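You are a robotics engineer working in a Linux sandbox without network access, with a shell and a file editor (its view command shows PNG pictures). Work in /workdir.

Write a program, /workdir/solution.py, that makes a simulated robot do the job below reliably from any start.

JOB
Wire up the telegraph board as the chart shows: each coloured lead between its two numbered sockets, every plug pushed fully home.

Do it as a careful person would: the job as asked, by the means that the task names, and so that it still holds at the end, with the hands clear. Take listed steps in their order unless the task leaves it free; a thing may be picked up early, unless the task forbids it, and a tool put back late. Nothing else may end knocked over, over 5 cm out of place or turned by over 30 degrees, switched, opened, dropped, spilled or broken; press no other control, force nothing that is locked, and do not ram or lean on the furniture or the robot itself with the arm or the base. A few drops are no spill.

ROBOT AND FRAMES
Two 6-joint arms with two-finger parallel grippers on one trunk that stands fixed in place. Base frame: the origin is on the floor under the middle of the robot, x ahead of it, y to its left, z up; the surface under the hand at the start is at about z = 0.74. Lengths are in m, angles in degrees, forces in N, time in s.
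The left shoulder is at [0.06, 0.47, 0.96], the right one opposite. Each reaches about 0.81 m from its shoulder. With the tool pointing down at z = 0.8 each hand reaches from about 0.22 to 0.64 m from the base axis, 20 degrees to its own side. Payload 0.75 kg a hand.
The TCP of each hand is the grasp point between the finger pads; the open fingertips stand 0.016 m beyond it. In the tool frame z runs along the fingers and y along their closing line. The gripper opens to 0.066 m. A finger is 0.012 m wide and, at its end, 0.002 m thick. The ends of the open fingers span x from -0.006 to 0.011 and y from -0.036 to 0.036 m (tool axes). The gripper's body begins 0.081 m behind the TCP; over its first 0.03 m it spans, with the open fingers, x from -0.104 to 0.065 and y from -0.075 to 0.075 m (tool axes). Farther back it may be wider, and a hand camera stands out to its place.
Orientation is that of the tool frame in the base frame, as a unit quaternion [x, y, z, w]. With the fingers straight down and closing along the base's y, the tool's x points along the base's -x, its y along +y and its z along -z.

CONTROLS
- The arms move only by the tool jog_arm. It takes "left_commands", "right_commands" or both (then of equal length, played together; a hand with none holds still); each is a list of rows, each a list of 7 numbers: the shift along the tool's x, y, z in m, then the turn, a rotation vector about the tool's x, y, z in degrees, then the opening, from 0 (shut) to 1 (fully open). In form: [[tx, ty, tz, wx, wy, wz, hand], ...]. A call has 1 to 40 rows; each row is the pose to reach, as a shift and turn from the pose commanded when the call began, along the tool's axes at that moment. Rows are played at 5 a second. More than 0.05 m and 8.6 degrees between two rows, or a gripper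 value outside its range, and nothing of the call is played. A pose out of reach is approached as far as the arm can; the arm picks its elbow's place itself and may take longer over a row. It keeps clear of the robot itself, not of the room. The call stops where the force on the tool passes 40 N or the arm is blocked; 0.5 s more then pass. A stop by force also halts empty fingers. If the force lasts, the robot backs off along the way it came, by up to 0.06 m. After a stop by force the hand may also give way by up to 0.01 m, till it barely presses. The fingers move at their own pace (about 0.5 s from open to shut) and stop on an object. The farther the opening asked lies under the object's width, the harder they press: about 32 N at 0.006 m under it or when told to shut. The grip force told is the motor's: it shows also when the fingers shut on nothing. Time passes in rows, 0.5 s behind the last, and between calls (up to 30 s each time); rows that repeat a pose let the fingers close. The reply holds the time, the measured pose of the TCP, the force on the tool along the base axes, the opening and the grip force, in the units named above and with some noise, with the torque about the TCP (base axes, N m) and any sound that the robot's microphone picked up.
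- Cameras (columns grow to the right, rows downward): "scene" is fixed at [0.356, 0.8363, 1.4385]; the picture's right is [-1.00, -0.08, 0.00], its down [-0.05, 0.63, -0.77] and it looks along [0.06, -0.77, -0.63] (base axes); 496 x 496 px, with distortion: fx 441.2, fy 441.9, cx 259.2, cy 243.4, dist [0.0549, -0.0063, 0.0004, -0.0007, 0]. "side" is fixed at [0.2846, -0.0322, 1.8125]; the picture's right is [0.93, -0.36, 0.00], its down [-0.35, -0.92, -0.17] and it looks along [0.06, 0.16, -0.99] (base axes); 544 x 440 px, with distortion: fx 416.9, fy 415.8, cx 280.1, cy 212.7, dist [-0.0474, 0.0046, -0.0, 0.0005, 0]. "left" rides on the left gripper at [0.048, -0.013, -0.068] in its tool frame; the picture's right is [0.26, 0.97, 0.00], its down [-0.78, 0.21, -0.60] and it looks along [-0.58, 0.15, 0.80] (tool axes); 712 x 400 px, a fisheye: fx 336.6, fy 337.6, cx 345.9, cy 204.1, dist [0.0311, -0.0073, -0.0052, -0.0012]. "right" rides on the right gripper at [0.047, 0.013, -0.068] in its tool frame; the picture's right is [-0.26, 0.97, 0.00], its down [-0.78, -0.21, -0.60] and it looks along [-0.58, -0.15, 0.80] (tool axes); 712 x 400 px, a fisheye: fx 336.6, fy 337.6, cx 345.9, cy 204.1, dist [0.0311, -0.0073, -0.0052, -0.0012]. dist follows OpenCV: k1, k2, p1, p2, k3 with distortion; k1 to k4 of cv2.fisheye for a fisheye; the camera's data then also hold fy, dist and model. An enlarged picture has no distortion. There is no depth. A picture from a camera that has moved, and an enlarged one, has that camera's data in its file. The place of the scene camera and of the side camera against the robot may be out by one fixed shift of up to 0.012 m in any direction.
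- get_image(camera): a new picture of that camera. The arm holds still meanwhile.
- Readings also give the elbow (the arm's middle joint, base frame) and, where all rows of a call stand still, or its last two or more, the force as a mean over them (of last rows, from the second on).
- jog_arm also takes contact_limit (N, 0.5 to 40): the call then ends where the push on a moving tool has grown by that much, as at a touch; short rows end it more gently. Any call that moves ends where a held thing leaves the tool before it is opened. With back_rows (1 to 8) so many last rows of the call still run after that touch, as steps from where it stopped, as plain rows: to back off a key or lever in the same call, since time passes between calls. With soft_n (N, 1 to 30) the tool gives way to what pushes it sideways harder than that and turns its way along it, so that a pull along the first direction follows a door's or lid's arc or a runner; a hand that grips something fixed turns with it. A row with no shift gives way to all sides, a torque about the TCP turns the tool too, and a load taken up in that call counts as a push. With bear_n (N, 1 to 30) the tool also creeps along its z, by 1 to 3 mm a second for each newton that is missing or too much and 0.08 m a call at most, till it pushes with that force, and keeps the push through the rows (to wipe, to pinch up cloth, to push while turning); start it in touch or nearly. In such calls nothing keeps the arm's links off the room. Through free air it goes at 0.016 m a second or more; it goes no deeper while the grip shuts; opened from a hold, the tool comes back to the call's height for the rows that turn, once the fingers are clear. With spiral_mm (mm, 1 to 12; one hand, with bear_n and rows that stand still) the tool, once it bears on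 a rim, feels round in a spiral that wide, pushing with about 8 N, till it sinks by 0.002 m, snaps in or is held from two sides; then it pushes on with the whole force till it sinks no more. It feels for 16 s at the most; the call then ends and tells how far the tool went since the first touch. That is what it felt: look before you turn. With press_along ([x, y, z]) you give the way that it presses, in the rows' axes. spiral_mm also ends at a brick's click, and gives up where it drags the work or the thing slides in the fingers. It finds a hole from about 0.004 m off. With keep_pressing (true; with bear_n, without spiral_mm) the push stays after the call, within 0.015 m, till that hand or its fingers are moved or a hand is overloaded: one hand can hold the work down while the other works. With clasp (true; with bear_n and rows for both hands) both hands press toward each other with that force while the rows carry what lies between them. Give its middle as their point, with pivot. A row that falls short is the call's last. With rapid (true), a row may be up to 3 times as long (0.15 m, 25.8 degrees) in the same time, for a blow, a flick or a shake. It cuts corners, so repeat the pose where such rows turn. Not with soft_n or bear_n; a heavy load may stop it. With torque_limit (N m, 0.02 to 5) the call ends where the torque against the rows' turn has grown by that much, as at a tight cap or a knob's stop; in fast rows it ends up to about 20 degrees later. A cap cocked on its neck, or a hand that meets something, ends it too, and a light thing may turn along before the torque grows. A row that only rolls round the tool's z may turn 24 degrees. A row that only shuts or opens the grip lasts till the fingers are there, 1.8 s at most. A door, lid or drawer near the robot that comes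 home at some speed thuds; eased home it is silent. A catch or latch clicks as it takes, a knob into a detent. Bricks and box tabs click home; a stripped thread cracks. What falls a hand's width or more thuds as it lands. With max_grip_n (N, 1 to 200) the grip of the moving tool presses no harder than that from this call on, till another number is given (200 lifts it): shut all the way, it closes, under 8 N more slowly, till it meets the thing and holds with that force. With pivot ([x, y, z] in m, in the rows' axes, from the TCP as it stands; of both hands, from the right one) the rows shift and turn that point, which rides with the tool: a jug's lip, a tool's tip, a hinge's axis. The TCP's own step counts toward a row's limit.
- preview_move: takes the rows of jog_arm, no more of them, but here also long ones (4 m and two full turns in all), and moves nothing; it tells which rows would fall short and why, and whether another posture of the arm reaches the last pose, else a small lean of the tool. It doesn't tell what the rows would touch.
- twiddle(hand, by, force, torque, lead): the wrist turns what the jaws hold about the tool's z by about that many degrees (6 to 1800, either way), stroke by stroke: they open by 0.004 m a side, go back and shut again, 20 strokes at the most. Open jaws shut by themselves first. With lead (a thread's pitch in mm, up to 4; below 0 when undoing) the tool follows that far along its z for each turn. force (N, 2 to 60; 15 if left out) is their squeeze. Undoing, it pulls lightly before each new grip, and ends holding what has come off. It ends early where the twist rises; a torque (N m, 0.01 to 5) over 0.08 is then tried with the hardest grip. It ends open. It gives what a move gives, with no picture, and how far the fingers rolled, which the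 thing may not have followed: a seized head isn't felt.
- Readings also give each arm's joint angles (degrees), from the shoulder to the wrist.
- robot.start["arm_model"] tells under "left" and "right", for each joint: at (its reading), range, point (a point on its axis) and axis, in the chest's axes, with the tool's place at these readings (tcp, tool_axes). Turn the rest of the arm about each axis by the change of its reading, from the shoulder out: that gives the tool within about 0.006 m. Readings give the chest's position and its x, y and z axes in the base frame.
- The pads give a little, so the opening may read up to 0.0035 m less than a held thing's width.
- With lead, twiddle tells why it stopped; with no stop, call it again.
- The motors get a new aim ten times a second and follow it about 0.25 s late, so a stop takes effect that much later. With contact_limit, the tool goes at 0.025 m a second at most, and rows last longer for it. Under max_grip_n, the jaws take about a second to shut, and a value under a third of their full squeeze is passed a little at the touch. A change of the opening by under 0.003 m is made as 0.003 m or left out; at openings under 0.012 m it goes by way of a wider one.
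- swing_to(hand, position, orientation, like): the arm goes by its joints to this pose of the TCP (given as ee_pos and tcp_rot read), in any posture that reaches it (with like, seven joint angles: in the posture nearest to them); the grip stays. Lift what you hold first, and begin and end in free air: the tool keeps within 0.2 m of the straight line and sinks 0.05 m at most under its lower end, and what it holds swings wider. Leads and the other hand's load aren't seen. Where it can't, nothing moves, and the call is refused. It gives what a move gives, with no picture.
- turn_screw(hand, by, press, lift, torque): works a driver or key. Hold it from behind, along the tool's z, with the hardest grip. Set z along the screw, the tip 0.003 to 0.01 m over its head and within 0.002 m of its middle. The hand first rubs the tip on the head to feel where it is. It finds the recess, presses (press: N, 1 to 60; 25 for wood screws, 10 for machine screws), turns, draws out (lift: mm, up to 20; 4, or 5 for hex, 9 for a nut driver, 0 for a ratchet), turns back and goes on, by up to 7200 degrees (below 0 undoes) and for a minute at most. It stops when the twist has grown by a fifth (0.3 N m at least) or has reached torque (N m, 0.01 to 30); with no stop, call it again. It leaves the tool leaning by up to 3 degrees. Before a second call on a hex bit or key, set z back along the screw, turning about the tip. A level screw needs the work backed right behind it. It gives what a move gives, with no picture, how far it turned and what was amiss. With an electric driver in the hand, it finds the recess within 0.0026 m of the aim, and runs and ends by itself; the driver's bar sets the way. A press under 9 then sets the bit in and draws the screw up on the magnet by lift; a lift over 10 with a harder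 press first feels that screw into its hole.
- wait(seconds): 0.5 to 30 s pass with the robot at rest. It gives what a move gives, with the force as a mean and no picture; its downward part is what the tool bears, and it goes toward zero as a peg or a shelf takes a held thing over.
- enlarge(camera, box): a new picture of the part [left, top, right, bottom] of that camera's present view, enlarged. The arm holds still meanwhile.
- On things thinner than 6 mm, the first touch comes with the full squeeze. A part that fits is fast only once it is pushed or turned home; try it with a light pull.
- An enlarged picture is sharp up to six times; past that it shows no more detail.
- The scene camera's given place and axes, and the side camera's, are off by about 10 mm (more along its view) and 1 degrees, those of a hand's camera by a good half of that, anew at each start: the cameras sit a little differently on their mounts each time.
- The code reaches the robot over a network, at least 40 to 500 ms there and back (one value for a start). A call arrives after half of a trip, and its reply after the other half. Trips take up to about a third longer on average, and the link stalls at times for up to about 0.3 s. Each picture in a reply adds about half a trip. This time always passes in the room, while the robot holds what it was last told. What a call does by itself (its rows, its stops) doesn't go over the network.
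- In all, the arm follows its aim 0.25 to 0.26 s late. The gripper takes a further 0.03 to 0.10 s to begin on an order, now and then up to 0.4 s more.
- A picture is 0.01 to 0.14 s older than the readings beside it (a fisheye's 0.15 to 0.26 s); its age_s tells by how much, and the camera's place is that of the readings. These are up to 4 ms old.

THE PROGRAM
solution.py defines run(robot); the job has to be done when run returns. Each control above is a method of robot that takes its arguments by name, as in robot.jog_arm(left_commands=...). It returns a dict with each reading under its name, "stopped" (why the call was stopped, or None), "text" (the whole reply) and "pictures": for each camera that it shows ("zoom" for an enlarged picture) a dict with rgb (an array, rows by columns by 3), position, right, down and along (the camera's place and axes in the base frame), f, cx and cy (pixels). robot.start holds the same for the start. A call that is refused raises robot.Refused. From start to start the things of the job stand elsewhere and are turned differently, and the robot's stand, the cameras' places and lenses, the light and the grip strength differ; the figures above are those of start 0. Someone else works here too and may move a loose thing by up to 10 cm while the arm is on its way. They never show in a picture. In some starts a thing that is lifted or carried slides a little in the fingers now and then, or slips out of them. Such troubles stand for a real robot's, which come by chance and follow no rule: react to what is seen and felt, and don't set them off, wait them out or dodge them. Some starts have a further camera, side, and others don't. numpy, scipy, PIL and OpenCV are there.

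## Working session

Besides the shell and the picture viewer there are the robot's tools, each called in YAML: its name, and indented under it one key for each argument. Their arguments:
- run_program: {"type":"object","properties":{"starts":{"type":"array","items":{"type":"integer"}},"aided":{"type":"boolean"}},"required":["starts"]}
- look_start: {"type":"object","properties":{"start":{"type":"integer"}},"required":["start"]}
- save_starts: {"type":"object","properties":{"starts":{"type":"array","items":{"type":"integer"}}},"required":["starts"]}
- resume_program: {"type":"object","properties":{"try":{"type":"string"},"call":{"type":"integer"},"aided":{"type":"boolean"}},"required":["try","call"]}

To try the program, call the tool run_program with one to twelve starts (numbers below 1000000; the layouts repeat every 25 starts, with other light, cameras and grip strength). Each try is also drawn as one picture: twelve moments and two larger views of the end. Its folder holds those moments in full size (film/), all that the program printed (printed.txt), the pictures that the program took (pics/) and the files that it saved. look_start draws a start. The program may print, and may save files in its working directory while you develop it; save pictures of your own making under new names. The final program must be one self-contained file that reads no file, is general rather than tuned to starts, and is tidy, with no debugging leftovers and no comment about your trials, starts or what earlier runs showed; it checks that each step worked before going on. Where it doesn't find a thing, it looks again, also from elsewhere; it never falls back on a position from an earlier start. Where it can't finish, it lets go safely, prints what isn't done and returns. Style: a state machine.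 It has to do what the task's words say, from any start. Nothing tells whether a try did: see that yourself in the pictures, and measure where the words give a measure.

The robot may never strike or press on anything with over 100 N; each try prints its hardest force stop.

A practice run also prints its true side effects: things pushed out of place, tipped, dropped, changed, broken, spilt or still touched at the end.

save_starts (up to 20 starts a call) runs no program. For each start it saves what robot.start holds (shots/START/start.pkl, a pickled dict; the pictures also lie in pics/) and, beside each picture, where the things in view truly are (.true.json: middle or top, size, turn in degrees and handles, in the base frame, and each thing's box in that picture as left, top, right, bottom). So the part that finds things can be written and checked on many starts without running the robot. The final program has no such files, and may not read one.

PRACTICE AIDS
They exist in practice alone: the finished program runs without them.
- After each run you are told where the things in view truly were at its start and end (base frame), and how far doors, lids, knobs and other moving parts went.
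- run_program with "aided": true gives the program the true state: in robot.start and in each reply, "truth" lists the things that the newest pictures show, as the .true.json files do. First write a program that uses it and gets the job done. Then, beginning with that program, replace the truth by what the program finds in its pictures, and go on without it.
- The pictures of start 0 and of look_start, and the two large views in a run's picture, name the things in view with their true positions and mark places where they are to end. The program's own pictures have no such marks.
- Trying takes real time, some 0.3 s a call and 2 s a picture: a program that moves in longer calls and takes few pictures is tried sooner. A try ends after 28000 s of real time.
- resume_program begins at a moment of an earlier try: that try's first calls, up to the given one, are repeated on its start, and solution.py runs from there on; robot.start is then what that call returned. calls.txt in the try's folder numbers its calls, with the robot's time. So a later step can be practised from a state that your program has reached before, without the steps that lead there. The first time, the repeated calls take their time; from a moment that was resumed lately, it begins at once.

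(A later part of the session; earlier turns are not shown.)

View /workdir/v/s.png

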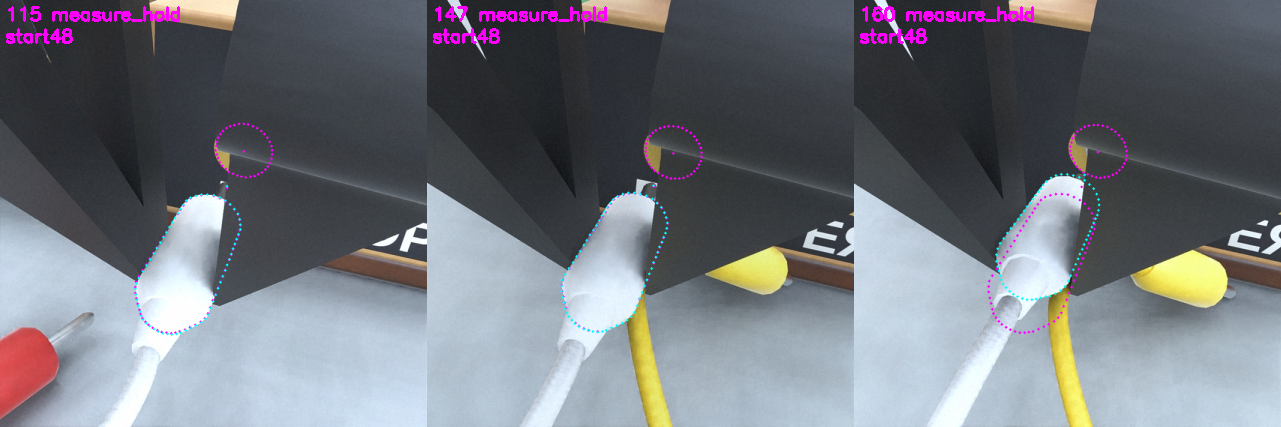

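```bash
cd /workdir && wc -l src/*.py && cat mk.sh && cat src/a_core.py src/b_arm.py
```

```text
  213 src/a_core.py
  229 src/b_arm.py
  183 src/c_board.py
  240 src/d_plug.py
   45 src/e_chart.py
  183 src/f_plan.py
  559 src/g_job.py
  114 src/z_dev.py
 1766 total
cd /workdir; (cat src/[a-w]_*.py; echo; echo "_DEV = dict($1)"; cat src/z_dev.py) > solution.py; python3 -c "import ast;ast.parse(open('solution.py').read())"
"""Wire up the telegraph board as its chart shows.

Both arms first calibrate themselves on the board's sockets. The chart is then read, and the
plugs are found, picked up, measured in the fingers and pushed home one by one. A plug that only
the other arm can reach is first laid down between the two. Every step is checked in a picture.

Lengths are in metres; angles are in degrees, except joint angles, which are in radians.
"""
import itertools
from collections import Counter, namedtuple

import cv2
import numpy as np
from scipy import ndimage
from scipy.optimize import least_squares
from scipy.spatial import ConvexHull
from scipy.spatial.transform import Rotation

HANDS = ("left", "right")
ZERO, UP = np.zeros(3), np.array([0.0, 0.0, 1.0])
TABLE_Z = 0.74


class Trouble(Exception):
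    """A step did not work out; the state machine decides what follows."""


# ---------------------------------------------------------------- geometry

def unit(v):
    v = np.asarray(v, float)
    return v / np.linalg.norm(v, axis=-1, keepdims=True)


def capped(v, length):
    return v * min(1.0, length / (np.linalg.norm(v) + 1e-12))


def ramp(value, low, high):
    """0 up to low, 1 from high on."""
    return np.clip((value - low) / (high - low), 0, 1)


def peak_offset(before, peak, after):
    """Where the top of the parabola through three neighbouring values lies."""
    return np.clip(0.5 * (before - after) / (before - 2 * peak + after - 1e-9), -0.5, 0.5)


def spin(vector):
    """Rotation matrix of a rotation vector in radians."""
    return cv2.Rodrigues(np.asarray(vector, float))[0]


def spin_of(matrix):
    return Rotation.from_matrix(matrix).as_rotvec()


def about(axis, degrees):
    return spin(unit(axis) * np.radians(degrees))


def level(heading):
    """Horizontal unit vector with this heading."""
    return np.array([np.cos(np.radians(heading)), np.sin(np.radians(heading)), 0.0])


def heading_of(v):
    return np.degrees(np.arctan2(v[1], v[0]))


def angle_between(a, b):
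    return np.degrees(np.arccos(np.clip(unit(a) @ unit(b), -1, 1)))


def turn_about(axis, a, b):
    """The turn about an axis, in radians, that takes a to b's side of it."""
    a, b = a - axis * (axis @ a), b - axis * (axis @ b)
    return np.arctan2(axis @ np.cross(a, b), a @ b)


def attitude(heading, tilt, lean=0.0):
    """Tool axes: fingers down, tipped forward by tilt, tipped to the left by lean, then turned."""
    down = np.diag([-1.0, 1.0, -1.0])
    return about(UP, heading) @ about([1, 0, 0], lean) @ about([0, 1, 0], -tilt) @ down


class Pose:
    """A rigid frame: origin p and axes R (as columns)."""

    def __init__(self, p, R):
        self.p, self.R = np.array(p, float), np.array(R, float)

    def __matmul__(self, other):
        return Pose(self.p + self.R @ other.p, self.R @ other.R)

    def inverse(self):
        return Pose(-self.R.T @ self.p, self.R.T)

    def outward(self, points):
        return np.asarray(points) @ self.R.T + self.p

    def inward(self, points):
        return (np.asarray(points) - self.p) @ self.R

    def shifted(self, shift):
        return Pose(self.p + shift, self.R)

    def angle_to(self, other):
        return np.degrees(np.linalg.norm(spin_of(self.R.T @ other.R)))

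    def toward(self, other, part):
        return Pose(self.p + part * (other.p - self.p),
                    self.R @ spin(part * spin_of(self.R.T @ other.R)))


# ---------------------------------------------------------------- the gripper's shape

# A finger in the tool's axes, with y counted outward from the face of its pad.
FULL_OPENING = 0.066
FINGER_MIDDLE, FINGER_END = 0.0037, 0.0158
FINGERTIP = np.array([(x, y, FINGER_END) for x in (-0.0016, 0.009) for y in (0, 0.002)])
FINGER_ROOT = np.array([(-0.0239, 0.0057, -0.0542), (-0.0239, 0.027, -0.0542),
                        (0.0207, 0.0057, -0.0434), (0.0207, 0.0248, -0.0434)])
KNUCKLE = np.array([(0.0172 + 0.0099 * np.cos(a), y, -0.0494 + 0.0099 * np.sin(a))
                    for a in np.radians(range(0, 360, 30)) for y in (0.0054, 0.0268)])
CARRIAGE = np.array(list(itertools.product((-0.0239, 0.0114), (0.0057, 0.04), (-0.051, -0.074))))
FINGER_PARTS = (np.vstack([FINGERTIP, FINGER_ROOT]), KNUCKLE, CARRIAGE)
FINGER_EDGES = np.vstack([np.linspace(a, b, count + 2)[1:-1] for a, b, count in (
    ((-0.01386, 0.003, -0.0242), (-0.0016, 0, FINGER_END), 12),
    ((-0.0016, 0, FINGER_END), (0.00905, 0, FINGER_END), 6),
    ((0.00822, 0.0019, FINGER_END), (0.01482, 0.0134, -0.0142), 12))])
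FINGER_HULL = np.vstack([*np.linspace(FINGERTIP, FINGER_ROOT, 7), KNUCKLE[::3], CARRIAGE])
BODY_HULL = np.array([*itertools.product((-0.104, -0.08, -0.06), (-0.025, 0.025), (-0.081, -0.12)),
                      *itertools.product((-0.035, 0, 0.035), (-0.075, 0.075), (-0.081, -0.11)),
                      *itertools.product((0.04, 0.07), (-0.035, 0.035), (-0.055, -0.1))])


def both_fingers(points, width):
    moved = points + [0, width / 2, 0]
    return np.vstack([moved, moved * [1, -1, 1]])


# ---------------------------------------------------------------- pictures

class Lens:
    """Projection of a fisheye picture or of an enlarged, undistorted one."""

    def __init__(self, data):
        self.k = np.array(data["dist"]) if data.get("model") == "fisheye" else None
        self.focal = np.array([data["f"], data.get("fy", data["f"])])
        self.centre = np.array([data["cx"], data["cy"]]) - (0 if self.k is None else 0.5)
        self.size = np.array(data["rgb"].shape[1::-1])

    def project(self, points):
        if self.k is None:
            scale = 1 / np.maximum(points[..., 2], 1e-4)
        else:
            r = np.hypot(points[..., 0], points[..., 1]) + 1e-12
            angle = np.minimum(np.arctan2(r, points[..., 2]), 1.35)
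            scale = angle * np.polyval([*self.k[::-1], 1], angle * angle) / r
        return points[..., :2] * scale[..., None] * self.focal + self.centre

    def shows(self, pixels, margin=2):
        inside = np.all((pixels >= margin) & (pixels <= self.size - 1 - margin), axis=-1)
        if self.k is not None:
            inside &= np.linalg.norm((pixels - self.centre) / self.focal, axis=-1) < 1.06
        return inside


def camera_pose(data):
    u, _, vt = np.linalg.svd(np.stack([data["right"], data["down"], data["along"]], 1))
    return Pose(data["position"], u @ vt)


class View:
    """A hand camera's picture, with the arm's state when it was taken."""

    def __init__(self, arm, data):
        self.arm, self.lens, self.rgb = arm, Lens(data), data["rgb"].astype(np.float32)
        self.q = arm.solve(camera_pose(data) @ arm.nominal_mount.inverse(), arm.q)
        self.width = arm.width
        self.update()

    def update(self):
        """Take over the arm's present calibration."""
        self.tool = self.arm.forward(self.q + self.arm.offsets)
        self.camera = self.tool @ self.arm.mount

    def project(self, points):
        return self.lens.project(self.camera.inward(points))

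    def sample(self, pixels):
        """Colours at a two-dimensional array of pixels."""
        pixels = pixels.astype(np.float32)
        return cv2.remap(self.rgb, pixels[..., 0], pixels[..., 1], cv2.INTER_LINEAR,
                         borderMode=cv2.BORDER_REPLICATE)

    def behind(self, corners, points, margin):
        """Whether a convex body covers these points, to within an angle in radians."""
        planes = ConvexHull(np.vstack([self.camera.p, corners]) - self.camera.p).equations
        normals = planes[np.abs(planes[:, 3]) < 1e-9, :3]
        return (unit(points - self.camera.p) @ normals.T < margin).all(-1)

    def shows(self, points, margin=0.01):
        """Whether these points are in the picture and not behind a finger."""
        seen = self.lens.shows(self.project(points), 4)
        y = self.tool.inward(points)[..., 1]
        for side in (-1, 1):
            across_pad = (side * self.arm.mount.p[1] > self.width / 2) | (side * y > self.width / 2 + 0.0015)
            for part in FINGER_PARTS:
                corners = self.tool.outward((part + [0, self.width / 2, 0]) * [1, side, 1])
                seen &= ~(across_pad & self.behind(corners, points, margin))
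        return seen


# ---------------------------------------------------------------- arms

class Link:
    """The connection to the robot, with the newest value of each reading."""

    def __init__(self, robot):
        self.robot, self.readings = robot, dict(robot.start)
        self.sounds = Counter()

    def call(self, name, **arguments):
        try:
            reply = getattr(self.robot, name)(**arguments)
        except self.robot.Refused as refusal:
            raise Trouble(f"{name} was refused: {refusal}")
        self.readings.update(reply)
        self.sounds.update(sound for sound in ("snap", "pop") if sound in (reply.get("heard") or ""))
        return reply


class Arm:
    """One arm. Poses are true ones: the readings corrected by the calibrated joint offsets."""

    JOINTS = [0, 1, 3, 4, 5, 6]
    SLACK = np.radians([0.1, 0.6, 0.35, 0, 0, 0])  # half of each large joint's dead band
    STIFFNESS = np.array([85, 350, 300, 60, 135, 20])  # N m per radian
    MOST_LEAD = np.radians(6)  # a joint that stays farther behind its command counts as blocked
    MOST_FORCE = 33  # N, safely under the robot's own stop

    def __init__(self, link, hand):
        self.link, self.hand = link, hand
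        self.side = 1.0 if hand == "left" else -1.0
        start = link.robot.start
        model = start["arm_model"][hand]
        chest = Pose(start["chest position"], np.transpose(start["chest axes"]))
        self.axes = unit(np.array(model["axis"])[self.JOINTS]) @ chest.R.T
        self.points = chest.outward(np.array(model["point"])[self.JOINTS])
        self.rest = np.radians(model["at"])[self.JOINTS]
        self.limits = np.radians(model["range"])[self.JOINTS]
        u, _, vt = np.linalg.svd(np.transpose(model["tool_axes"]))
        self.rest_tool = chest @ Pose(model["tcp"], u @ vt)
        picture = start["pictures"][hand]
        self.nominal_mount = self.rest_tool.inverse() @ camera_pose(picture)
        self.lens = Lens(picture)
        self.grey = np.full(3, 140.0)  # the table's colour as this arm's camera shows it
        self.mount = self.nominal_mount
        self.offsets = np.zeros(6)
        self.q = self.rest.copy()
        self.lead = np.zeros(6)  # how far each joint's command is ahead of the joint
        self.opening = min(1.0, self.width / FULL_OPENING)

    # kinematics

    def chain(self, q):
        """The tool's pose, and each joint's axis and a point on it."""
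        frame, axes, points = Pose(np.zeros(3), np.eye(3)), [], []
        for axis, point, turn in zip(self.axes, self.points, q - self.rest):
            axes.append(frame.R @ axis)
            points.append(frame.outward(point))
            R = spin(axis * turn)
            frame = frame @ Pose(point - R @ point, R)
        return frame @ self.rest_tool, np.array(axes), np.array(points)

    def forward(self, q):
        return self.chain(q)[0]

    def jacobian(self, q):
        tool, axes, points = self.chain(q)
        return tool, np.vstack([np.cross(axes, tool.p - points).T, axes.T])

    def solve(self, pose, q):
        """Joint angles for a pose, from a nearby posture on."""
        for _ in range(40):
            tool, J = self.jacobian(q)
            miss = np.r_[pose.p - tool.p, spin_of(pose.R @ tool.R.T)]
            if np.abs(miss).max() < 1e-6:
                break
            step = np.linalg.solve(J.T @ J + 1e-6 * np.eye(6), J.T @ miss)
            q = q + step * min(1.0, 0.3 / np.abs(step).max())
        return q

    def posture(self, pose):
        """Joint angles for a pose, elbow up and wrist bent down, and the reach left to spare."""
        shoulder, elbow, wrist = self.points[[1, 2, 4]]
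        upper, fore = np.linalg.norm(elbow - shoulder), np.linalg.norm(wrist - elbow)

        def triangle(centre):
            v = centre - shoulder
            d = np.linalg.norm(v)
            bend, lift = np.arccos(np.clip([(d * d - upper ** 2 - fore ** 2) / (2 * upper * fore),
                                            (d * d + upper ** 2 - fore ** 2) / (2 * upper * d)], -1, 1))
            return v, bend, lift + np.arcsin(v[2] / d)

        v0, bend0, lift0 = triangle(wrist)
        v, bend, lift = triangle(pose.outward(self.rest_tool.inward(wrist)))
        turns = [turn_about(self.axes[0], v0, v), lift0 - lift, bend - bend0]
        R = spin(self.axes[0] * turns[0]) @ spin(self.axes[1] * turns[1]) @ spin(self.axes[2] * turns[2])
        z0, z = self.rest_tool.R[:, 2], R.T @ pose.R[:, 2]
        turns += [turn_about(self.axes[3], z0, z),
                  np.radians(angle_between(wrist - elbow, z) - angle_between(wrist - elbow, z0))]
        R = R @ spin(self.axes[3] * turns[3]) @ spin(self.axes[4] * turns[4])
        turns.append(turn_about(self.axes[5], self.rest_tool.R[:, 0], R.T @ pose.R[:, 0]))
        distance = np.linalg.norm(v)
        return (self.rest + turns + np.pi) % (2 * np.pi) - np.pi, min(upper + fore - distance, distance - 0.2)

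    def ease(self, pose):
        """How well the arm can take a pose: 1 with room on all sides, 0 at a limit, below 0 not at all."""
        q, spare = self.posture(pose)
        q = q - self.offsets
        room = np.degrees(np.minimum(q - self.limits[:, 0], self.limits[:, 1] - q)).min()
        return min(1.0, (spare - 0.008) / 0.04, (room - 6) / 10, (np.degrees(q[4]) - 10) / 12,
                   (115 - abs(np.degrees(q[3]))) / 20)

    # readings

    def reading(self, name):
        return self.link.readings[f"{self.hand}_{name}"]

    @property
    def width(self):
        return self.reading("width")

    @property
    def force(self):
        """The force that the tool exerts, with the joints' friction in it."""
        return -np.array(self.reading("ft_force"))

    @property
    def pose(self):
        return self.forward(self.q + self.offsets)

    def read_joints(self):
        read = Pose(self.reading("ee_pos"), Rotation.from_quat(self.reading("tcp_rot")).as_matrix())
        self.q = self.solve(read, np.radians(self.reading("joint angles"))[self.JOINTS])

    def look(self):
        return View(self, self.link.call("get_image", camera=self.hand)["pictures"][self.hand])

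    def look_closely(self, point, span):
        """An enlarged picture of about span metres around a point."""
        seen = (self.pose @ self.mount).inward(point)
        half = np.clip(0.5 * span / np.linalg.norm(seen) * self.lens.focal[0], 50, 190)
        middle = np.clip(self.lens.project(seen), half, self.lens.size - half)
        box = [int(v) for v in np.r_[middle - half, middle + half]]
        return View(self, self.link.call("enlarge", camera=self.hand, box=box)["pictures"]["zoom"])

    # motion

    def play(self, commands, pause=0):
        """Command these joint angles one after the other. Raises Trouble if the arm is stopped."""
        start = self.forward(self.q + self.lead)
        path = [start]
        for pose in map(self.forward, commands):
            count = int(max(np.linalg.norm(pose.p - path[-1].p) / 0.048, path[-1].angle_to(pose) / 8.2)) + 1
            path += [path[-1].toward(pose, (k + 1) / count) for k in range(count)]
        path = path[1:] + path[-1:] * pause
        while path:
            part, path = path[:40], path[40:]
            rows = [[*map(float, start.inward(pose.p)),
                     *map(float, np.degrees(spin_of(start.R.T @ pose.R))), self.opening] for pose in part]
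            reply = self.link.call("jog_arm", **{f"{self.hand}_commands": rows})
            self.read_joints()
            if reply["stopped"] or "out of reach" in reply["text"]:
                self.lead = np.zeros(6)
                raise Trouble(f"the {self.hand} arm did not get there: {reply['stopped'] or 'out of reach'}")
            start = part[-1]
        self.lead = commands[-1] - self.q

    def move(self, *poses, step=0.035, pause=0):
        """Go through these poses in free air, on straight lines where the wrist allows it."""
        q, here, lead, commands = self.q + self.offsets, self.pose, self.lead, []
        for pose in poses:
            if self.ease(pose) < -0.1:
                raise Trouble(f"a pose is out of the {self.hand} arm's reach")
            goal = self.posture(pose)[0]
            count = int(max(np.linalg.norm(pose.p - here.p) / step, here.angle_to(pose) / 6,
                            np.degrees(np.abs(goal - q).max()) / 9)) + 1
            parts = np.arange(1, count + 1) / count
            path = [self.posture(here.toward(pose, part))[0] for part in parts]
            if (np.abs(np.diff([q] + path, axis=0)).max() > np.radians(16)
                    or min(p[4] for p in path) < np.radians(8)):
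                parts = np.arange(1, 2 * count + 1) / (2 * count)
                path = [self.posture(Pose(here.toward(pose, part).p, self.forward(q + part * (goal - q)).R))[0]
                        for part in parts]
            for point in path:
                lead = np.clip(lead + 2 * (point - q), -self.SLACK, self.SLACK)
                commands.append(point - self.offsets + lead)
                q = point
            here = pose
        self.play(commands, pause)
        self.lead = lead

    def settle(self, pose, tolerance):
        """Make up for what the soft joints have left of a move."""
        for _ in range(3):
            if np.linalg.norm(pose.p - self.pose.p) > tolerance:
                self.play([self.posture(pose)[0] - self.offsets + self.lead], pause=1)

    def nudge(self, point, shift=ZERO, turn=ZERO, load=ZERO):
        """Shift a point that rides with the tool, turn the tool about it, and add to the force at it.

        What a joint cannot keep up of the force is given as a short shove.
        """
        q = self.q + self.offsets
        tool, J = self.jacobian(q)
        R = spin(turn) @ tool.R
        motion = self.solve(Pose(tool.outward(point) + shift - R @ point, R), q) - q
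        strain = J.T @ np.r_[load, np.cross(tool.R @ point, load)] / self.STIFFNESS
        lead = self.lead + motion + strain
        shove = [self.q + lead] * 2 if np.abs(lead).max() > self.MOST_LEAD else []
        self.play([*shove, self.q + np.clip(lead, -self.MOST_LEAD, self.MOST_LEAD)])

    def creep(self, point, goal, way, step, turn=ZERO):
        """One step along a way, steering a point that rides with the tool onto the line to a goal."""
        miss = goal - self.pose.outward(point)
        self.nudge(point, step * way + 0.65 * capped(miss - way * (way @ miss), 0.005), turn)

    def press(self, point, force, turn=ZERO):
        """Bring the force at a point that rides with the tool nearer to this one."""
        self.nudge(point, turn=turn, load=0.75 * capped(capped(force, self.MOST_FORCE) - self.force, 11))

    def relax(self):
        """Stop pressing on whatever the hand touches."""
        self.play([self.q + np.clip(self.lead, -self.SLACK, self.SLACK)])

    def set_fingers(self, width):
        self.opening = width / FULL_OPENING
        self.play([self.q + self.lead], pause=2)
```

```bash
cd /workdir && cat src/c_board.py
```

```text
# ---------------------------------------------------------------- board and calibration

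SOCKET_ROW = np.array([(2 - k // 2) * 0.135 + (0.5 - k % 2) * 0.052 for k in range(10)])
SOCKET_HEIGHT = 0.037
RING_RADIUS, HOLE_RADIUS = 0.0079, 0.003


def table_grey(view):
    """The table's colour in a picture that shows some of it."""
    x, y = np.meshgrid(np.linspace(0.28, 0.6, 60), np.linspace(-0.4, 0.6, 120))
    points = np.stack([x, y, 0 * x + TABLE_Z], -1)
    rgb = view.sample(view.project(points))[view.shows(points, 0.08)]
    rgb = rgb[(rgb.min(1) > 0.72 * rgb.max(1)) & (rgb.max(1) > 75)]
    return np.median(rgb, 0) if len(rgb) > 100 else view.arm.grey


def brassiness(view, pixels):
    rgb = view.sample(pixels) / view.arm.grey
    return 0.5 * (rgb[..., 0] + rgb[..., 1]) - rgb[..., 2], rgb.mean(-1)


def find_rings(view, face, reach, sizes=(1.0,)):
    """Brass rings within reach of the socket row, as (y, z) on the plane of the board's face."""
    cell, half = 0.0005, int(22 * max(sizes))
    ys = np.arange(SOCKET_ROW[-1] - 2 * reach - 0.012, SOCKET_ROW[0] + 2 * reach + 0.012, cell)
    zs = np.arange(-reach - 0.012, reach + 0.012, cell)
    Y, Z = np.meshgrid(ys, zs)
    pixels = view.project(face.outward(np.stack([0 * Y, Y, Z], -1)))
    yellow, bright = (channel.astype(np.float32) for channel in brassiness(view, pixels))
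    radii = [np.hypot(*np.mgrid[-half:half + 1, -half:half + 1]) * cell / size for size in sizes]
    shapes = [cv2.GaussianBlur(((r < RING_RADIUS) & (r > HOLE_RADIUS)).astype(np.float32), (0, 0), 1.5) for r in radii]
    scores = np.array([cv2.matchTemplate(yellow, shape, cv2.TM_CCOEFF_NORMED) for shape in shapes])
    score = scores.max(0)
    peaks = (score > 0.78) & (score == cv2.dilate(score, np.ones((15, 15))))
    rings = []
    for i, j in np.argwhere(peaks[1:-1, 1:-1]) + 1:
        patch, k = np.s_[i:i + 2 * half + 1, j:j + 2 * half + 1], scores[:, i, j].argmax()
        brass, plate = shapes[k] > 0.8, np.abs(radii[k] - RING_RADIUS - 0.0022) < 0.0008
        brightness = np.median(bright[patch][brass])
        if (view.lens.shows(pixels[patch][radii[k] < RING_RADIUS + 0.001], 1).all()
                and np.median(bright[patch][plate]) < 0.7 * brightness
                and np.median(yellow[patch][brass]) > 0.2 * brightness):
            dy, dz = peak_offset(*score[i, j - 1:j + 2]), peak_offset(*score[i - 1:i + 2, j])
            rings.append((ys[j + half] + dy * cell, zs[i + half] + dz * cell))
    return np.array(rings).reshape(-1, 2)


def number_row(rings, doubt):
    """Number a row of rings that may be seen up to doubt away from its place: {socket: ring}."""
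    best = {}
    for trio in itertools.combinations(np.argsort(-rings[:, 0]), 3):
        y, z = rings[list(trio)].T
        if y[0] - y[2] < 0.17:
            continue
        in_line = np.abs(rings[:, 1] - z[0] - (rings[:, 0] - y[0]) * (z[2] - z[0]) / (y[2] - y[0])) < 0.004
        if not in_line[trio[1]] or in_line.sum() <= len(best):
            continue
        for sockets in itertools.product(*(np.flatnonzero(np.abs(SOCKET_ROW - v) < doubt) for v in y)):
            s = SOCKET_ROW[list(sockets)]
            if not (s[0] > s[1] > s[2] and 0.65 < (y[0] - y[2]) / (s[0] - s[2]) < 1.5):
                continue
            scale, shift, slant = np.linalg.lstsq(np.stack([s, np.ones(3), -s * y], 1), y, rcond=None)[0]
            gaps = np.abs(((scale * SOCKET_ROW + shift) / (1 + slant * SOCKET_ROW))[:, None] - rings[:, 0])
            gaps[:, ~in_line] = 1
            found = {k: gaps[k].argmin() for k in range(10) if gaps[k].min() < 0.003}
            if abs(slant) < 0.9 and len(found) > len(best):
                best = found
    return best


class Board:
    """The board's face, and the arms' calibration, fitted to every sighting of the sockets.

    The face's x points into the sockets, its y along their row, and its origin is the row's middle.
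    """

    ARM_SPREAD = np.r_[np.radians([0.8, 0.5, 0.5, 2.5, 1.5, 2.5]), [0.006] * 3, np.radians([0.4] * 3)]
    SPREAD = np.r_[0.1, 0.1, 0.001, 0.3, ARM_SPREAD, ARM_SPREAD]

    def __init__(self, arms):
        self.arms = arms
        self.expected = np.r_[0.55, 0.1, TABLE_Z + SOCKET_HEIGHT, 0.0, np.zeros(24)]
        self.forget()

    def forget(self):
        self.sightings, self.finger_maps = [], {}
        self.adopt(self.expected)

    def adopt(self, values):
        self.values = values
        self.face = Pose(values[:3], spin(UP * values[3]))
        self.heading = np.degrees(values[3])
        self.table = values[2] - SOCKET_HEIGHT
        for arm, own in zip(self.arms, values[4:].reshape(2, 12)):
            arm.offsets = own[:6]
            arm.mount = Pose(arm.nominal_mount.p + own[6:9], spin(own[9:]) @ arm.nominal_mount.R)

    def socket(self, index):
        """A socket's frame, which is that of a plug seated in it."""
        return Pose(self.face.outward([0, SOCKET_ROW[index], 0]), self.face.R)

    def clearance(self, tool, width):
        """How far a hand keeps off the board, with its base plate and the things on top of it."""
        points = self.face.inward(tool.outward(np.vstack([both_fingers(FINGER_HULL, width), BODY_HULL])))
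        steps = np.array([(-0.008, -0.028), (0.0, 0.031), (0.012, 0.103)])
        return np.maximum(steps[:, 0] - points[:, :1], points[:, 2:] - steps[:, 1]).min()

    def note_sockets(self, view):
        """Keep the sockets that a picture shows; returns their number."""
        if any(arm is view.arm for arm, *_ in self.sightings):
            rings = find_rings(view, self.face, 0.02)
            gaps = np.hypot(SOCKET_ROW[:, None] - rings[:, 0], rings[:, 1])
            found = {k: gaps[k].argmin() for k in range(10) if gaps[k].min(initial=1) < 0.02}
        else:
            rings = find_rings(view, self.face, 0.11, (0.8, 1.0, 1.25))
            found = number_row(rings, 0.065 if self.sightings else 0.2)
            if len(found) < 5 or not (self.sightings or min(found) < 2 and max(found) > 7):
                return 0
        if found:
            points = self.face.outward([[0, *rings[i]] for i in found.values()])
            self.sightings.append((view.arm, view.q, list(found), unit(view.camera.inward(points))))
        return len(found)

    def note_fingers(self, views):
        """Keep each pixel's distance from the open fingers, which are what stays dark in all views."""
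        still = np.percentile([view.rgb.mean(-1) for view in views], 75, axis=0).astype(np.float32)
        large = cv2.resize(still, None, fx=4, fy=4, interpolation=cv2.INTER_CUBIC)
        dark = (large < 0.62 * np.median(still[20:150, 250:450])).astype(np.uint8)
        distance = cv2.distanceTransform(1 - dark, cv2.DIST_L2, 5) - cv2.distanceTransform(dark, cv2.DIST_L2, 5)
        self.finger_maps[views[0].arm] = cv2.GaussianBlur(distance / 4, (0, 0), 1).astype(float)

    def misses(self, values):
        """How far sockets and fingers were seen from where they should be, in about a third of a pixel."""
        self.adopt(values)
        sockets = self.face.outward(SOCKET_ROW[:, None] * [0, 1, 0])
        parts = [1000 * (unit((arm.forward(q + arm.offsets) @ arm.mount).inward(sockets[numbers])) - rays)
                 for arm, q, numbers, rays in self.sightings]
        for arm, distance in self.finger_maps.items():
            pixels = arm.lens.project(arm.mount.inward(both_fingers(FINGER_EDGES, FULL_OPENING)))
            gaps = ndimage.map_coordinates(distance, 4 * pixels[:, ::-1].T + 1.5, order=1, mode="nearest")
            parts.append(0.7 * gaps[:, None] * [1, 0, 0])
        return np.concatenate(parts).ravel()

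    def fit(self):
        """Refit everything; returns the typical miss."""
        weights = np.ones_like(self.misses(self.values))
        for _ in range(3):
            values = least_squares(
                lambda v: np.r_[weights * self.misses(v), 0.6 * (v - self.expected) / self.SPREAD],
                self.values, x_scale=self.SPREAD, max_nfev=6).x
            misses = np.linalg.norm(self.misses(values).reshape(-1, 3), axis=1)
            weights = np.repeat(1 / np.sqrt(1 + (misses / 1.5) ** 2), 3)
        return np.median(misses)


def fit_ring(view, socket, cover):
    """The socket as a close picture shows it, with part of its ring behind the body cover."""
    angles = np.linspace(0, 2 * np.pi, 72, endpoint=False)
    spokes = np.stack([0 * angles, np.cos(angles), np.sin(angles)], 1)
    for reach in (0.004, 0.002, 0.001):
        radii = RING_RADIUS + np.arange(-reach - 0.0005, reach + 0.00055, 0.0001)
        points = socket.outward(radii[:, None] * spokes[:, None])
        yellow, _ = brassiness(view, view.project(points))
        seen = view.shows(points, 0.008) & ~view.behind(cover, points, 0.012)
        drop = (yellow[:, :-6] - yellow[:, 6:]) * (seen[:, :-6] & seen[:, 6:] & (yellow[:, 6:] < 0.6 * yellow[:, :-6]))
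        rows = np.flatnonzero(drop.max(1) > max(0.12, 0.5 * drop.max()))
        if len(rows) < 14:
            return None
        near = np.abs(np.arange(drop.shape[1]) - drop.argmax(1)[:, None]) <= 5
        share = np.maximum(drop - 0.3 * drop.max(1, keepdims=True), 0)[rows] * near[rows]
        edge = socket.outward((share @ radii[3:-3] / share.sum(1))[:, None] * spokes[rows]) - view.camera.p

        def gaps(shift):
            centre = socket.outward(shift) - view.camera.p
            on_face = edge * (centre @ socket.R[:, 0] / (edge @ socket.R[:, 0]))[:, None]
            return (np.linalg.norm(on_face - centre, axis=1) - RING_RADIUS) / 0.0002

        shift = least_squares(lambda v: np.r_[gaps(v), v[0] / 0.00002], np.zeros(3),
                              x_scale=0.001, loss="soft_l1", f_scale=0.5).x
        socket = socket.shifted(socket.R @ shift)
    return socket if (np.abs(gaps(np.zeros(3))) < 1.5).sum() >= 14 else None
```

```bash
cd /workdir && cat src/d_plug.py src/e_chart.py
```

```text
# ---------------------------------------------------------------- plugs

# A plug's frame has its origin in the middle of the body's front face and its x along the pin.
PLUG_RADIUS, PIN_LENGTH, CORD_LENGTH = 0.0067, 0.0133, 0.33
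PLUG_PROFILE = [(0.0, 0.005), (-0.0024, PLUG_RADIUS), (-0.0268, PLUG_RADIUS), (-0.0308, 0.0043)]
PLUG_MIDDLE, PIN_TIP, PLUG_TAIL = (np.array([x, 0.0, 0.0]) for x in (-0.015, PIN_LENGTH, -0.039))
PLUG_SKIN = np.array([(s, r * np.cos(a), r * np.sin(a)) for s, r in PLUG_PROFILE
                      for a in np.linspace(0, 2 * np.pi, 64, endpoint=False)])
PLUG_HULL = np.vstack([PLUG_SKIN[::4], PIN_TIP, PLUG_TAIL])
SLEEVE = np.vstack([PLUG_SKIN[-64::4] * [1, 0.9, 0.9], PLUG_SKIN[-64::4] * [1.3, 0.7, 0.7]])  # round the cord's end
TINTS = {"red": (0.66, 0.18, 0.16), "yellow": (0.51, 0.40, 0.09), "green": (0.20, 0.55, 0.25),
         "blue": (0.19, 0.28, 0.53), "white": (0.35, 0.33, 0.32)}


def pitched(degrees, back):
    """The change of a lying plug's pose that lifts one end (the cord's, if positive) and moves it back."""
    R = about([0, 1, 0], degrees)
    return Pose(PLUG_MIDDLE - R @ PLUG_MIDDLE + [-back, 0, 0.012 * abs(R[2, 0])], R)


def near_body(plug, points, along, aside):
    """Whether points lie within these distances of a lying plug's middle."""
    return (np.abs(plug.inward(points) - PLUG_MIDDLE)[..., :2] < [along, aside]).all(-1)


def tint_of(ratio):
    return (ratio + 0.04) / (ratio.sum(-1, keepdims=True) + 0.12) - 1 / 3


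def likeness(ratio, colour):
    """From 0 to 1, how much colours, given relative to a neutral grey, look like a lead's."""
    tint = tint_of(ratio)
    strength = np.linalg.norm(tint, axis=-1)
    if colour == "white":
        return ramp(strength, 0.09, 0.06) * ramp(ratio.mean(-1), 0.45, 0.7)
    own = np.array(TINTS[colour]) - 1 / 3
    along = tint @ unit(own)
    return ramp(along / np.linalg.norm(own), 0.2, 0.6) * ramp(along / (strength + 1e-6), 0.88, 0.95)


def outline(view, plug):
    """Points on the body's outline in the plug's frame, with their pixels and outward normals."""
    pixels = view.project(plug.outward(PLUG_SKIN))
    hull = cv2.convexHull(pixels.astype(np.float32), returnPoints=False)[:, 0]
    points, normals = [], []
    for a, b in zip(hull, np.roll(hull, -1)):
        count = int(np.linalg.norm(PLUG_SKIN[b] - PLUG_SKIN[a]) / 0.0009) + 1
        dx, dy = unit(pixels[b] - pixels[a])
        normal = np.array([dy, -dx]) * np.sign(np.array([dy, -dx]) @ (pixels[a] - pixels.mean(0)))
        for part in (np.arange(count) + 0.5) / count:
            points.append(PLUG_SKIN[a] + part * (PLUG_SKIN[b] - PLUG_SKIN[a]))
            normals.append(normal)
    points = np.array(points)
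    return points, view.project(plug.outward(points)), np.array(normals)


Edges = namedtuple("Edges", "points normals pixels strength usable")


def find_edges(view, plug, colour, reach):
    """For each point of a plug's outline, the best edge within reach of it."""
    points, pixels, normals = outline(view, plug)
    middle = plug.outward(PLUG_MIDDLE)
    aside = unit(np.cross(middle - view.camera.p, view.camera.R[:, 0]))
    scale = np.linalg.norm(view.project(middle + 0.001 * aside) - view.project(middle)) / 0.001
    pitch = max(0.5, 0.00008 * scale)
    count = int(max(reach * scale / pitch, 3))
    steps = np.arange(-count - 6, count + 7) * pitch
    tangents = 2 * pitch * normals[:, ::-1] * [1, -1]
    lines = pixels[:, None] + steps[None, :, None] * normals[:, None]
    colours = np.mean([view.sample(lines + k * tangents[:, None]) for k in (-1, 0, 1)], 0)
    like = likeness(colours / view.arm.grey, colour)
    contrast = np.linalg.norm(colours[:, 8:-4] - colours[:, 4:-8], axis=-1)
    if colour == "white":
        worth = np.minimum(contrast, 12 + 0.15 * contrast) * like[:, :-12]
    else:
        bright = colours.sum(-1) + 1
        goes_on = like[:, 12:] * ramp(bright[:, 12:] / bright[:, :-12], 0.7, 0.9)
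        worth = np.minimum(contrast, 25 + 0.15 * contrast) * like[:, :-12] * (1 - 0.9 * goes_on)
    worth[:, 1:-1] *= (contrast[:, 1:-1] >= contrast[:, :-2]) & (contrast[:, 1:-1] > contrast[:, 2:])
    best = 1 + (worth * (1 - 0.3 * np.linspace(-1, 1, worth.shape[1]) ** 2))[:, 1:-1].argmax(1)
    rows = np.arange(len(best))
    offset = steps[best + 6] + pitch * peak_offset(*(contrast[rows, best + k] for k in (-1, 0, 1)))
    usable = view.shows(plug.outward(points), 0.006) & ~view.behind(plug.outward(SLEEVE), plug.outward(points), 0)
    strength = ramp(worth[rows, best], 3, 15) * usable
    return Edges(points, normals / scale, pixels + offset[:, None] * normals, strength, usable)


def fit_plug(view, plug, colour, prior):
    """Fit a plug to its outline in a view. Returns it, and the share of the outline that agrees."""
    def changed(v):
        turn = spin([0, *v[3:]])
        return plug @ Pose(v[:3] + PLUG_MIDDLE - turn @ PLUG_MIDDLE, turn)

    def gaps(pose):
        return ((view.project(pose.outward(edges.points)) - edges.pixels) * edges.normals).sum(1)

    def misses(v):
        return np.r_[weights * gaps(changed(v)) / 0.0005, prior(changed(v)), v / [0.01, 0.01, 0.01, 0.5, 0.5]]

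    for reach in (0.004, 0.003, 0.002, 0.001, 0.0006):
        edges = find_edges(view, plug, colour, reach)
        weights, v = edges.strength, np.zeros(5)
        for _ in range(3):
            v = least_squares(misses, v, x_scale=[0.001, 0.001, 0.001, 0.05, 0.05], max_nfev=3).x
            weights = edges.strength / (1 + (gaps(changed(v)) / (0.2 * reach)) ** 2) ** 0.75
        plug = changed(v)
    agree = (np.abs(gaps(plug)) < 0.0004) & (edges.strength > 0.2)
    return plug, agree.sum() / max(edges.usable.sum(), 0.4 * len(agree))


def under_cord(view, plug, colour):
    """Whether another lead's cord runs over a plug."""
    top = plug.outward(np.stack(np.meshgrid(np.linspace(-0.022, 0, 23), np.linspace(-0.004, 0.004, 9), 0.004), -1)[:, :, 0])
    ratio, seen = view.sample(view.project(top)) / view.arm.grey, view.shows(top)
    return any((likeness(ratio, other) * seen).mean() > 0.08 for other in TINTS if other != colour)


# ---------------------------------------------------------------- the table

def plug_templates(cell, half):
    """For each heading, weights that score a lying plug's body, its free rim and its cord's end."""
    u, v = np.mgrid[-half:half + 1, -half:half + 1] * cell
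    templates = {}
    for heading in range(-180, 180, 10):
        c, s, _ = level(heading)
        along, aside = u * c + v * s + PLUG_MIDDLE[0], np.abs(v * c - u * s)

        def zone(back, front, width):
            return (along > back) & (along < front) & (aside < width)

        rim = zone(-0.042, 0.012, 0.013) & ~zone(-0.035, 0.005, 0.009) & ~zone(-1, -0.03, 0.005)
        zones = zone(-0.029, -0.002, 0.0048), rim, zone(-0.045, -0.033, 0.002), zone(0.004, 0.016, 0.002)
        templates[heading] = sum(weight * z / z.sum() for weight, z in zip((1, -0.6, 0.3, -0.3), zones))
    return templates


class Table:
    """What the hand cameras have seen of the table in front of the board."""

    CELL, HALF = 0.001, 34
    CORNER, SIZE = np.array([0.2, -0.45, 0.0]), (420, 1100)

    def __init__(self, board):
        self.board = board
        self.templates = plug_templates(self.CELL, self.HALF)
        self.clutter = np.full(self.SIZE, 0.2, np.float32)
        self.last_seen = {colour: [] for colour in TINTS}
        self.plugs = []  # all loose plugs of the newest survey

    def cells(self, points):
        return np.moveaxis((points - self.CORNER)[..., :2] / self.CELL, -1, 0)

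    def clutter_at(self, points):
        return ndimage.map_coordinates(self.clutter, self.cells(points), order=1, cval=1.0)

    def overhead(self, view, window, height, seated):
        """A window of the table as from above: its points, their colours and which of them are seen."""
        i, j = np.mgrid[window]
        points = self.CORNER + np.stack([i * self.CELL, j * self.CELL, 0 * i + self.board.table + height], -1)
        seen = view.shows(points, 0.02) & (self.board.face.inward(points)[..., 0] < -0.006)
        for index in seated:
            seen &= ~view.behind(self.board.socket(index).outward(PLUG_HULL), points, 0.02)
        rgb = view.sample(view.project(points))
        if seen.sum() < 500:
            return points, np.ones_like(rgb), np.zeros_like(seen)
        grey = np.median(rgb[seen], 0)
        filled = np.where(seen[..., None], rgb, grey).astype(np.uint8)
        background = cv2.resize(cv2.medianBlur(filled[::3, ::3].copy(), 17), seen.shape[::-1])
        return points, rgb / np.maximum(background, 1), seen

    def survey(self, view, around, radius, colours, seated):
        """Note the clutter around a point, and return the loose plugs there: {colour: [pose]}."""
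        view.arm.grey = table_grey(view)
        middle = self.cells(around)
        window = tuple(slice(max(0, int(m - radius / self.CELL)), min(size, int(m + radius / self.CELL)))
                       for m, size in zip(middle, self.SIZE))
        _, ratio, seen = self.overhead(view, window, 0.002, seated)
        busy = np.maximum(ramp(np.linalg.norm(tint_of(ratio), axis=-1), 0.04, 0.09), ramp(ratio.mean(-1), 1.1, 1.2))
        self.clutter[window][seen] = busy[seen]
        points, ratio, seen = self.overhead(view, window, PLUG_RADIUS, seated)
        found, self.plugs = {}, []
        for colour in colours:
            like = likeness(ratio, colour) * seen
            if colour == "white":
                like *= ramp(ratio.mean(-1), 1.02, 1.15)
            plugs = self.refine(view, self.candidates(points, like), colour)
            self.plugs += plugs
            found[colour] = [plug for plug in plugs
                             if view.shows(plug.outward(np.linspace(1.15 * PLUG_TAIL, PIN_TIP, 7))).all()]
            places = [plug.outward(PLUG_MIDDLE) for plug in plugs]
            self.last_seen[colour] = places + [
                old for old in self.last_seen[colour]
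                if (np.abs(old - around).max() > radius - 0.03 or not view.shows(old, 0.1))
                and all(np.linalg.norm(old - place) > 0.02 for place in places)]
        return found

    def candidates(self, points, like):
        """Rough poses of the plugs in a map of likeness."""
        like = like.astype(np.float32)
        thick = cv2.blur(like, (7, 7)) > 0.72
        if not thick.any():
            return []
        i, j = np.nonzero(thick)
        part = np.s_[max(i.min() - self.HALF, 0):i.max() + self.HALF, max(j.min() - self.HALF, 0):j.max() + self.HALF]
        scores = np.array([cv2.filter2D(like[part], -1, template, borderType=cv2.BORDER_CONSTANT)
                           for template in self.templates.values()])
        score, poses = scores.max(0) * thick[part], []
        while score.max() > 0.62 and len(poses) < 4:
            cell = np.unravel_index(score.argmax(), score.shape)
            R = about(UP, list(self.templates)[scores[:, cell[0], cell[1]].argmax()])
            poses.append(Pose(points[part][cell] - R @ PLUG_MIDDLE, R))
            score[near_body(poses[-1], points[part], 0.028, 0.009)] = 0
        return poses

    def refine(self, view, guesses, colour):
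        """The exact poses of those lying plugs that the picture bears out."""
        def lying(plug):
            return [(plug.outward(PLUG_MIDDLE)[2] - self.board.table - PLUG_RADIUS) / 0.001, plug.R[2, 0] / 0.015]

        def propped(plug):
            height = plug.outward(PLUG_MIDDLE)[2] - self.board.table - PLUG_RADIUS
            return [(height - 0.012 * abs(plug.R[2, 0])) / 0.002, plug.R[2, 0] / 0.15]

        def fit(guess):
            flat = fit_plug(view, guess, colour, lying)
            if flat[1] > 0.78 or not close:
                return flat
            tilted = max((fit_plug(view, guess @ pitched(pitch, back), colour, propped)
                          for pitch in (15, -12) for back in (0, 0.005)), key=lambda fit: fit[1])
            return tilted if tilted[1] > flat[1] + 0.12 else flat

        plugs, close = [], view.lens.k is None
        for plug, agreement in sorted(map(fit, guesses), key=lambda fit: -fit[1]):
            if (agreement > (0.65 if colour == "white" else 0.52 if close else 0.44)
                    and not any(near_body(other, plug.outward(PLUG_MIDDLE), 0.038, 0.009) for other in plugs)):
                plugs.append(plug)
        return plugs


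# ---------------------------------------------------------------- the chart

def dark_blocks(dark):
    """The corners of each block-shaped patch: top left, top right, bottom right, bottom left."""
    blocks = []
    for contour in cv2.findContours(dark, cv2.RETR_EXTERNAL, cv2.CHAIN_APPROX_NONE)[0]:
        hull = cv2.convexHull(contour)[:, 0]
        corners = hull[(hull @ [[-1, 1, 1, -1], [-1, -1, 1, 1]]).argmax(0)].astype(np.float32)
        area = cv2.contourArea(hull)
        if 1200 < area < 12000 and min(cv2.contourArea(contour), cv2.contourArea(corners)) > 0.6 * area:
            blocks.append(corners)
    return sorted(blocks, key=lambda corners: corners[:, 0].mean())


def read_chart(view, plane):
    """The colour of the line that leaves each of the chart's ten terminals, or None if unsure.

    The chart draws the five units as dark blocks in a row, with two lines going down from each.
    """
    z, y = np.mgrid[0.16:-0.16:-0.001, 0.4:-0.4:-0.001]
    points = plane.outward(np.stack([0 * y, y, z], -1))
    rgb, seen = view.sample(view.project(points)), view.shows(points)
    if seen.sum() < 20000:
        return None
    dark = seen & (rgb.max(-1) < 0.5 * np.percentile(rgb.max(-1)[seen], 75))
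    blocks = dark_blocks(cv2.morphologyEx(dark.astype(np.uint8), cv2.MORPH_OPEN, np.ones((3, 3))))
    square = np.float32([(0, 0), (1, 0), (1, 1), (0, 1)])
    for row in itertools.combinations(blocks, 5):
        steps = np.diff([corners[2:].mean(0) for corners in row], axis=0)
        if np.linalg.norm(np.diff(steps, axis=0), axis=1).max() > 0.15 * np.linalg.norm(steps, axis=1).mean():
            continue
        colours = []
        for corners in row:
            warp = cv2.getPerspectiveTransform(square, corners)
            below = cv2.warpPerspective(rgb, warp @ [[0.01, 0, 0], [0, 0.01, 1.04], [0, 0, 1]], (100, 7),
                                        flags=cv2.INTER_LINEAR | cv2.WARP_INVERSE_MAP).mean(0)
            paper = np.median(np.vstack([below[:12], below[44:56], below[88:]]), 0)
            for part in below[12:44], below[56:88]:
                widths = {colour: likeness(part / paper, colour).sum() for colour in TINTS if colour != "white"}
                colours.append(max(widths, key=widths.get) if max(widths.values()) > 3 else "white")
        if all(colours.count(colour) == 2 for colour in TINTS):
            return colours
    return None
```

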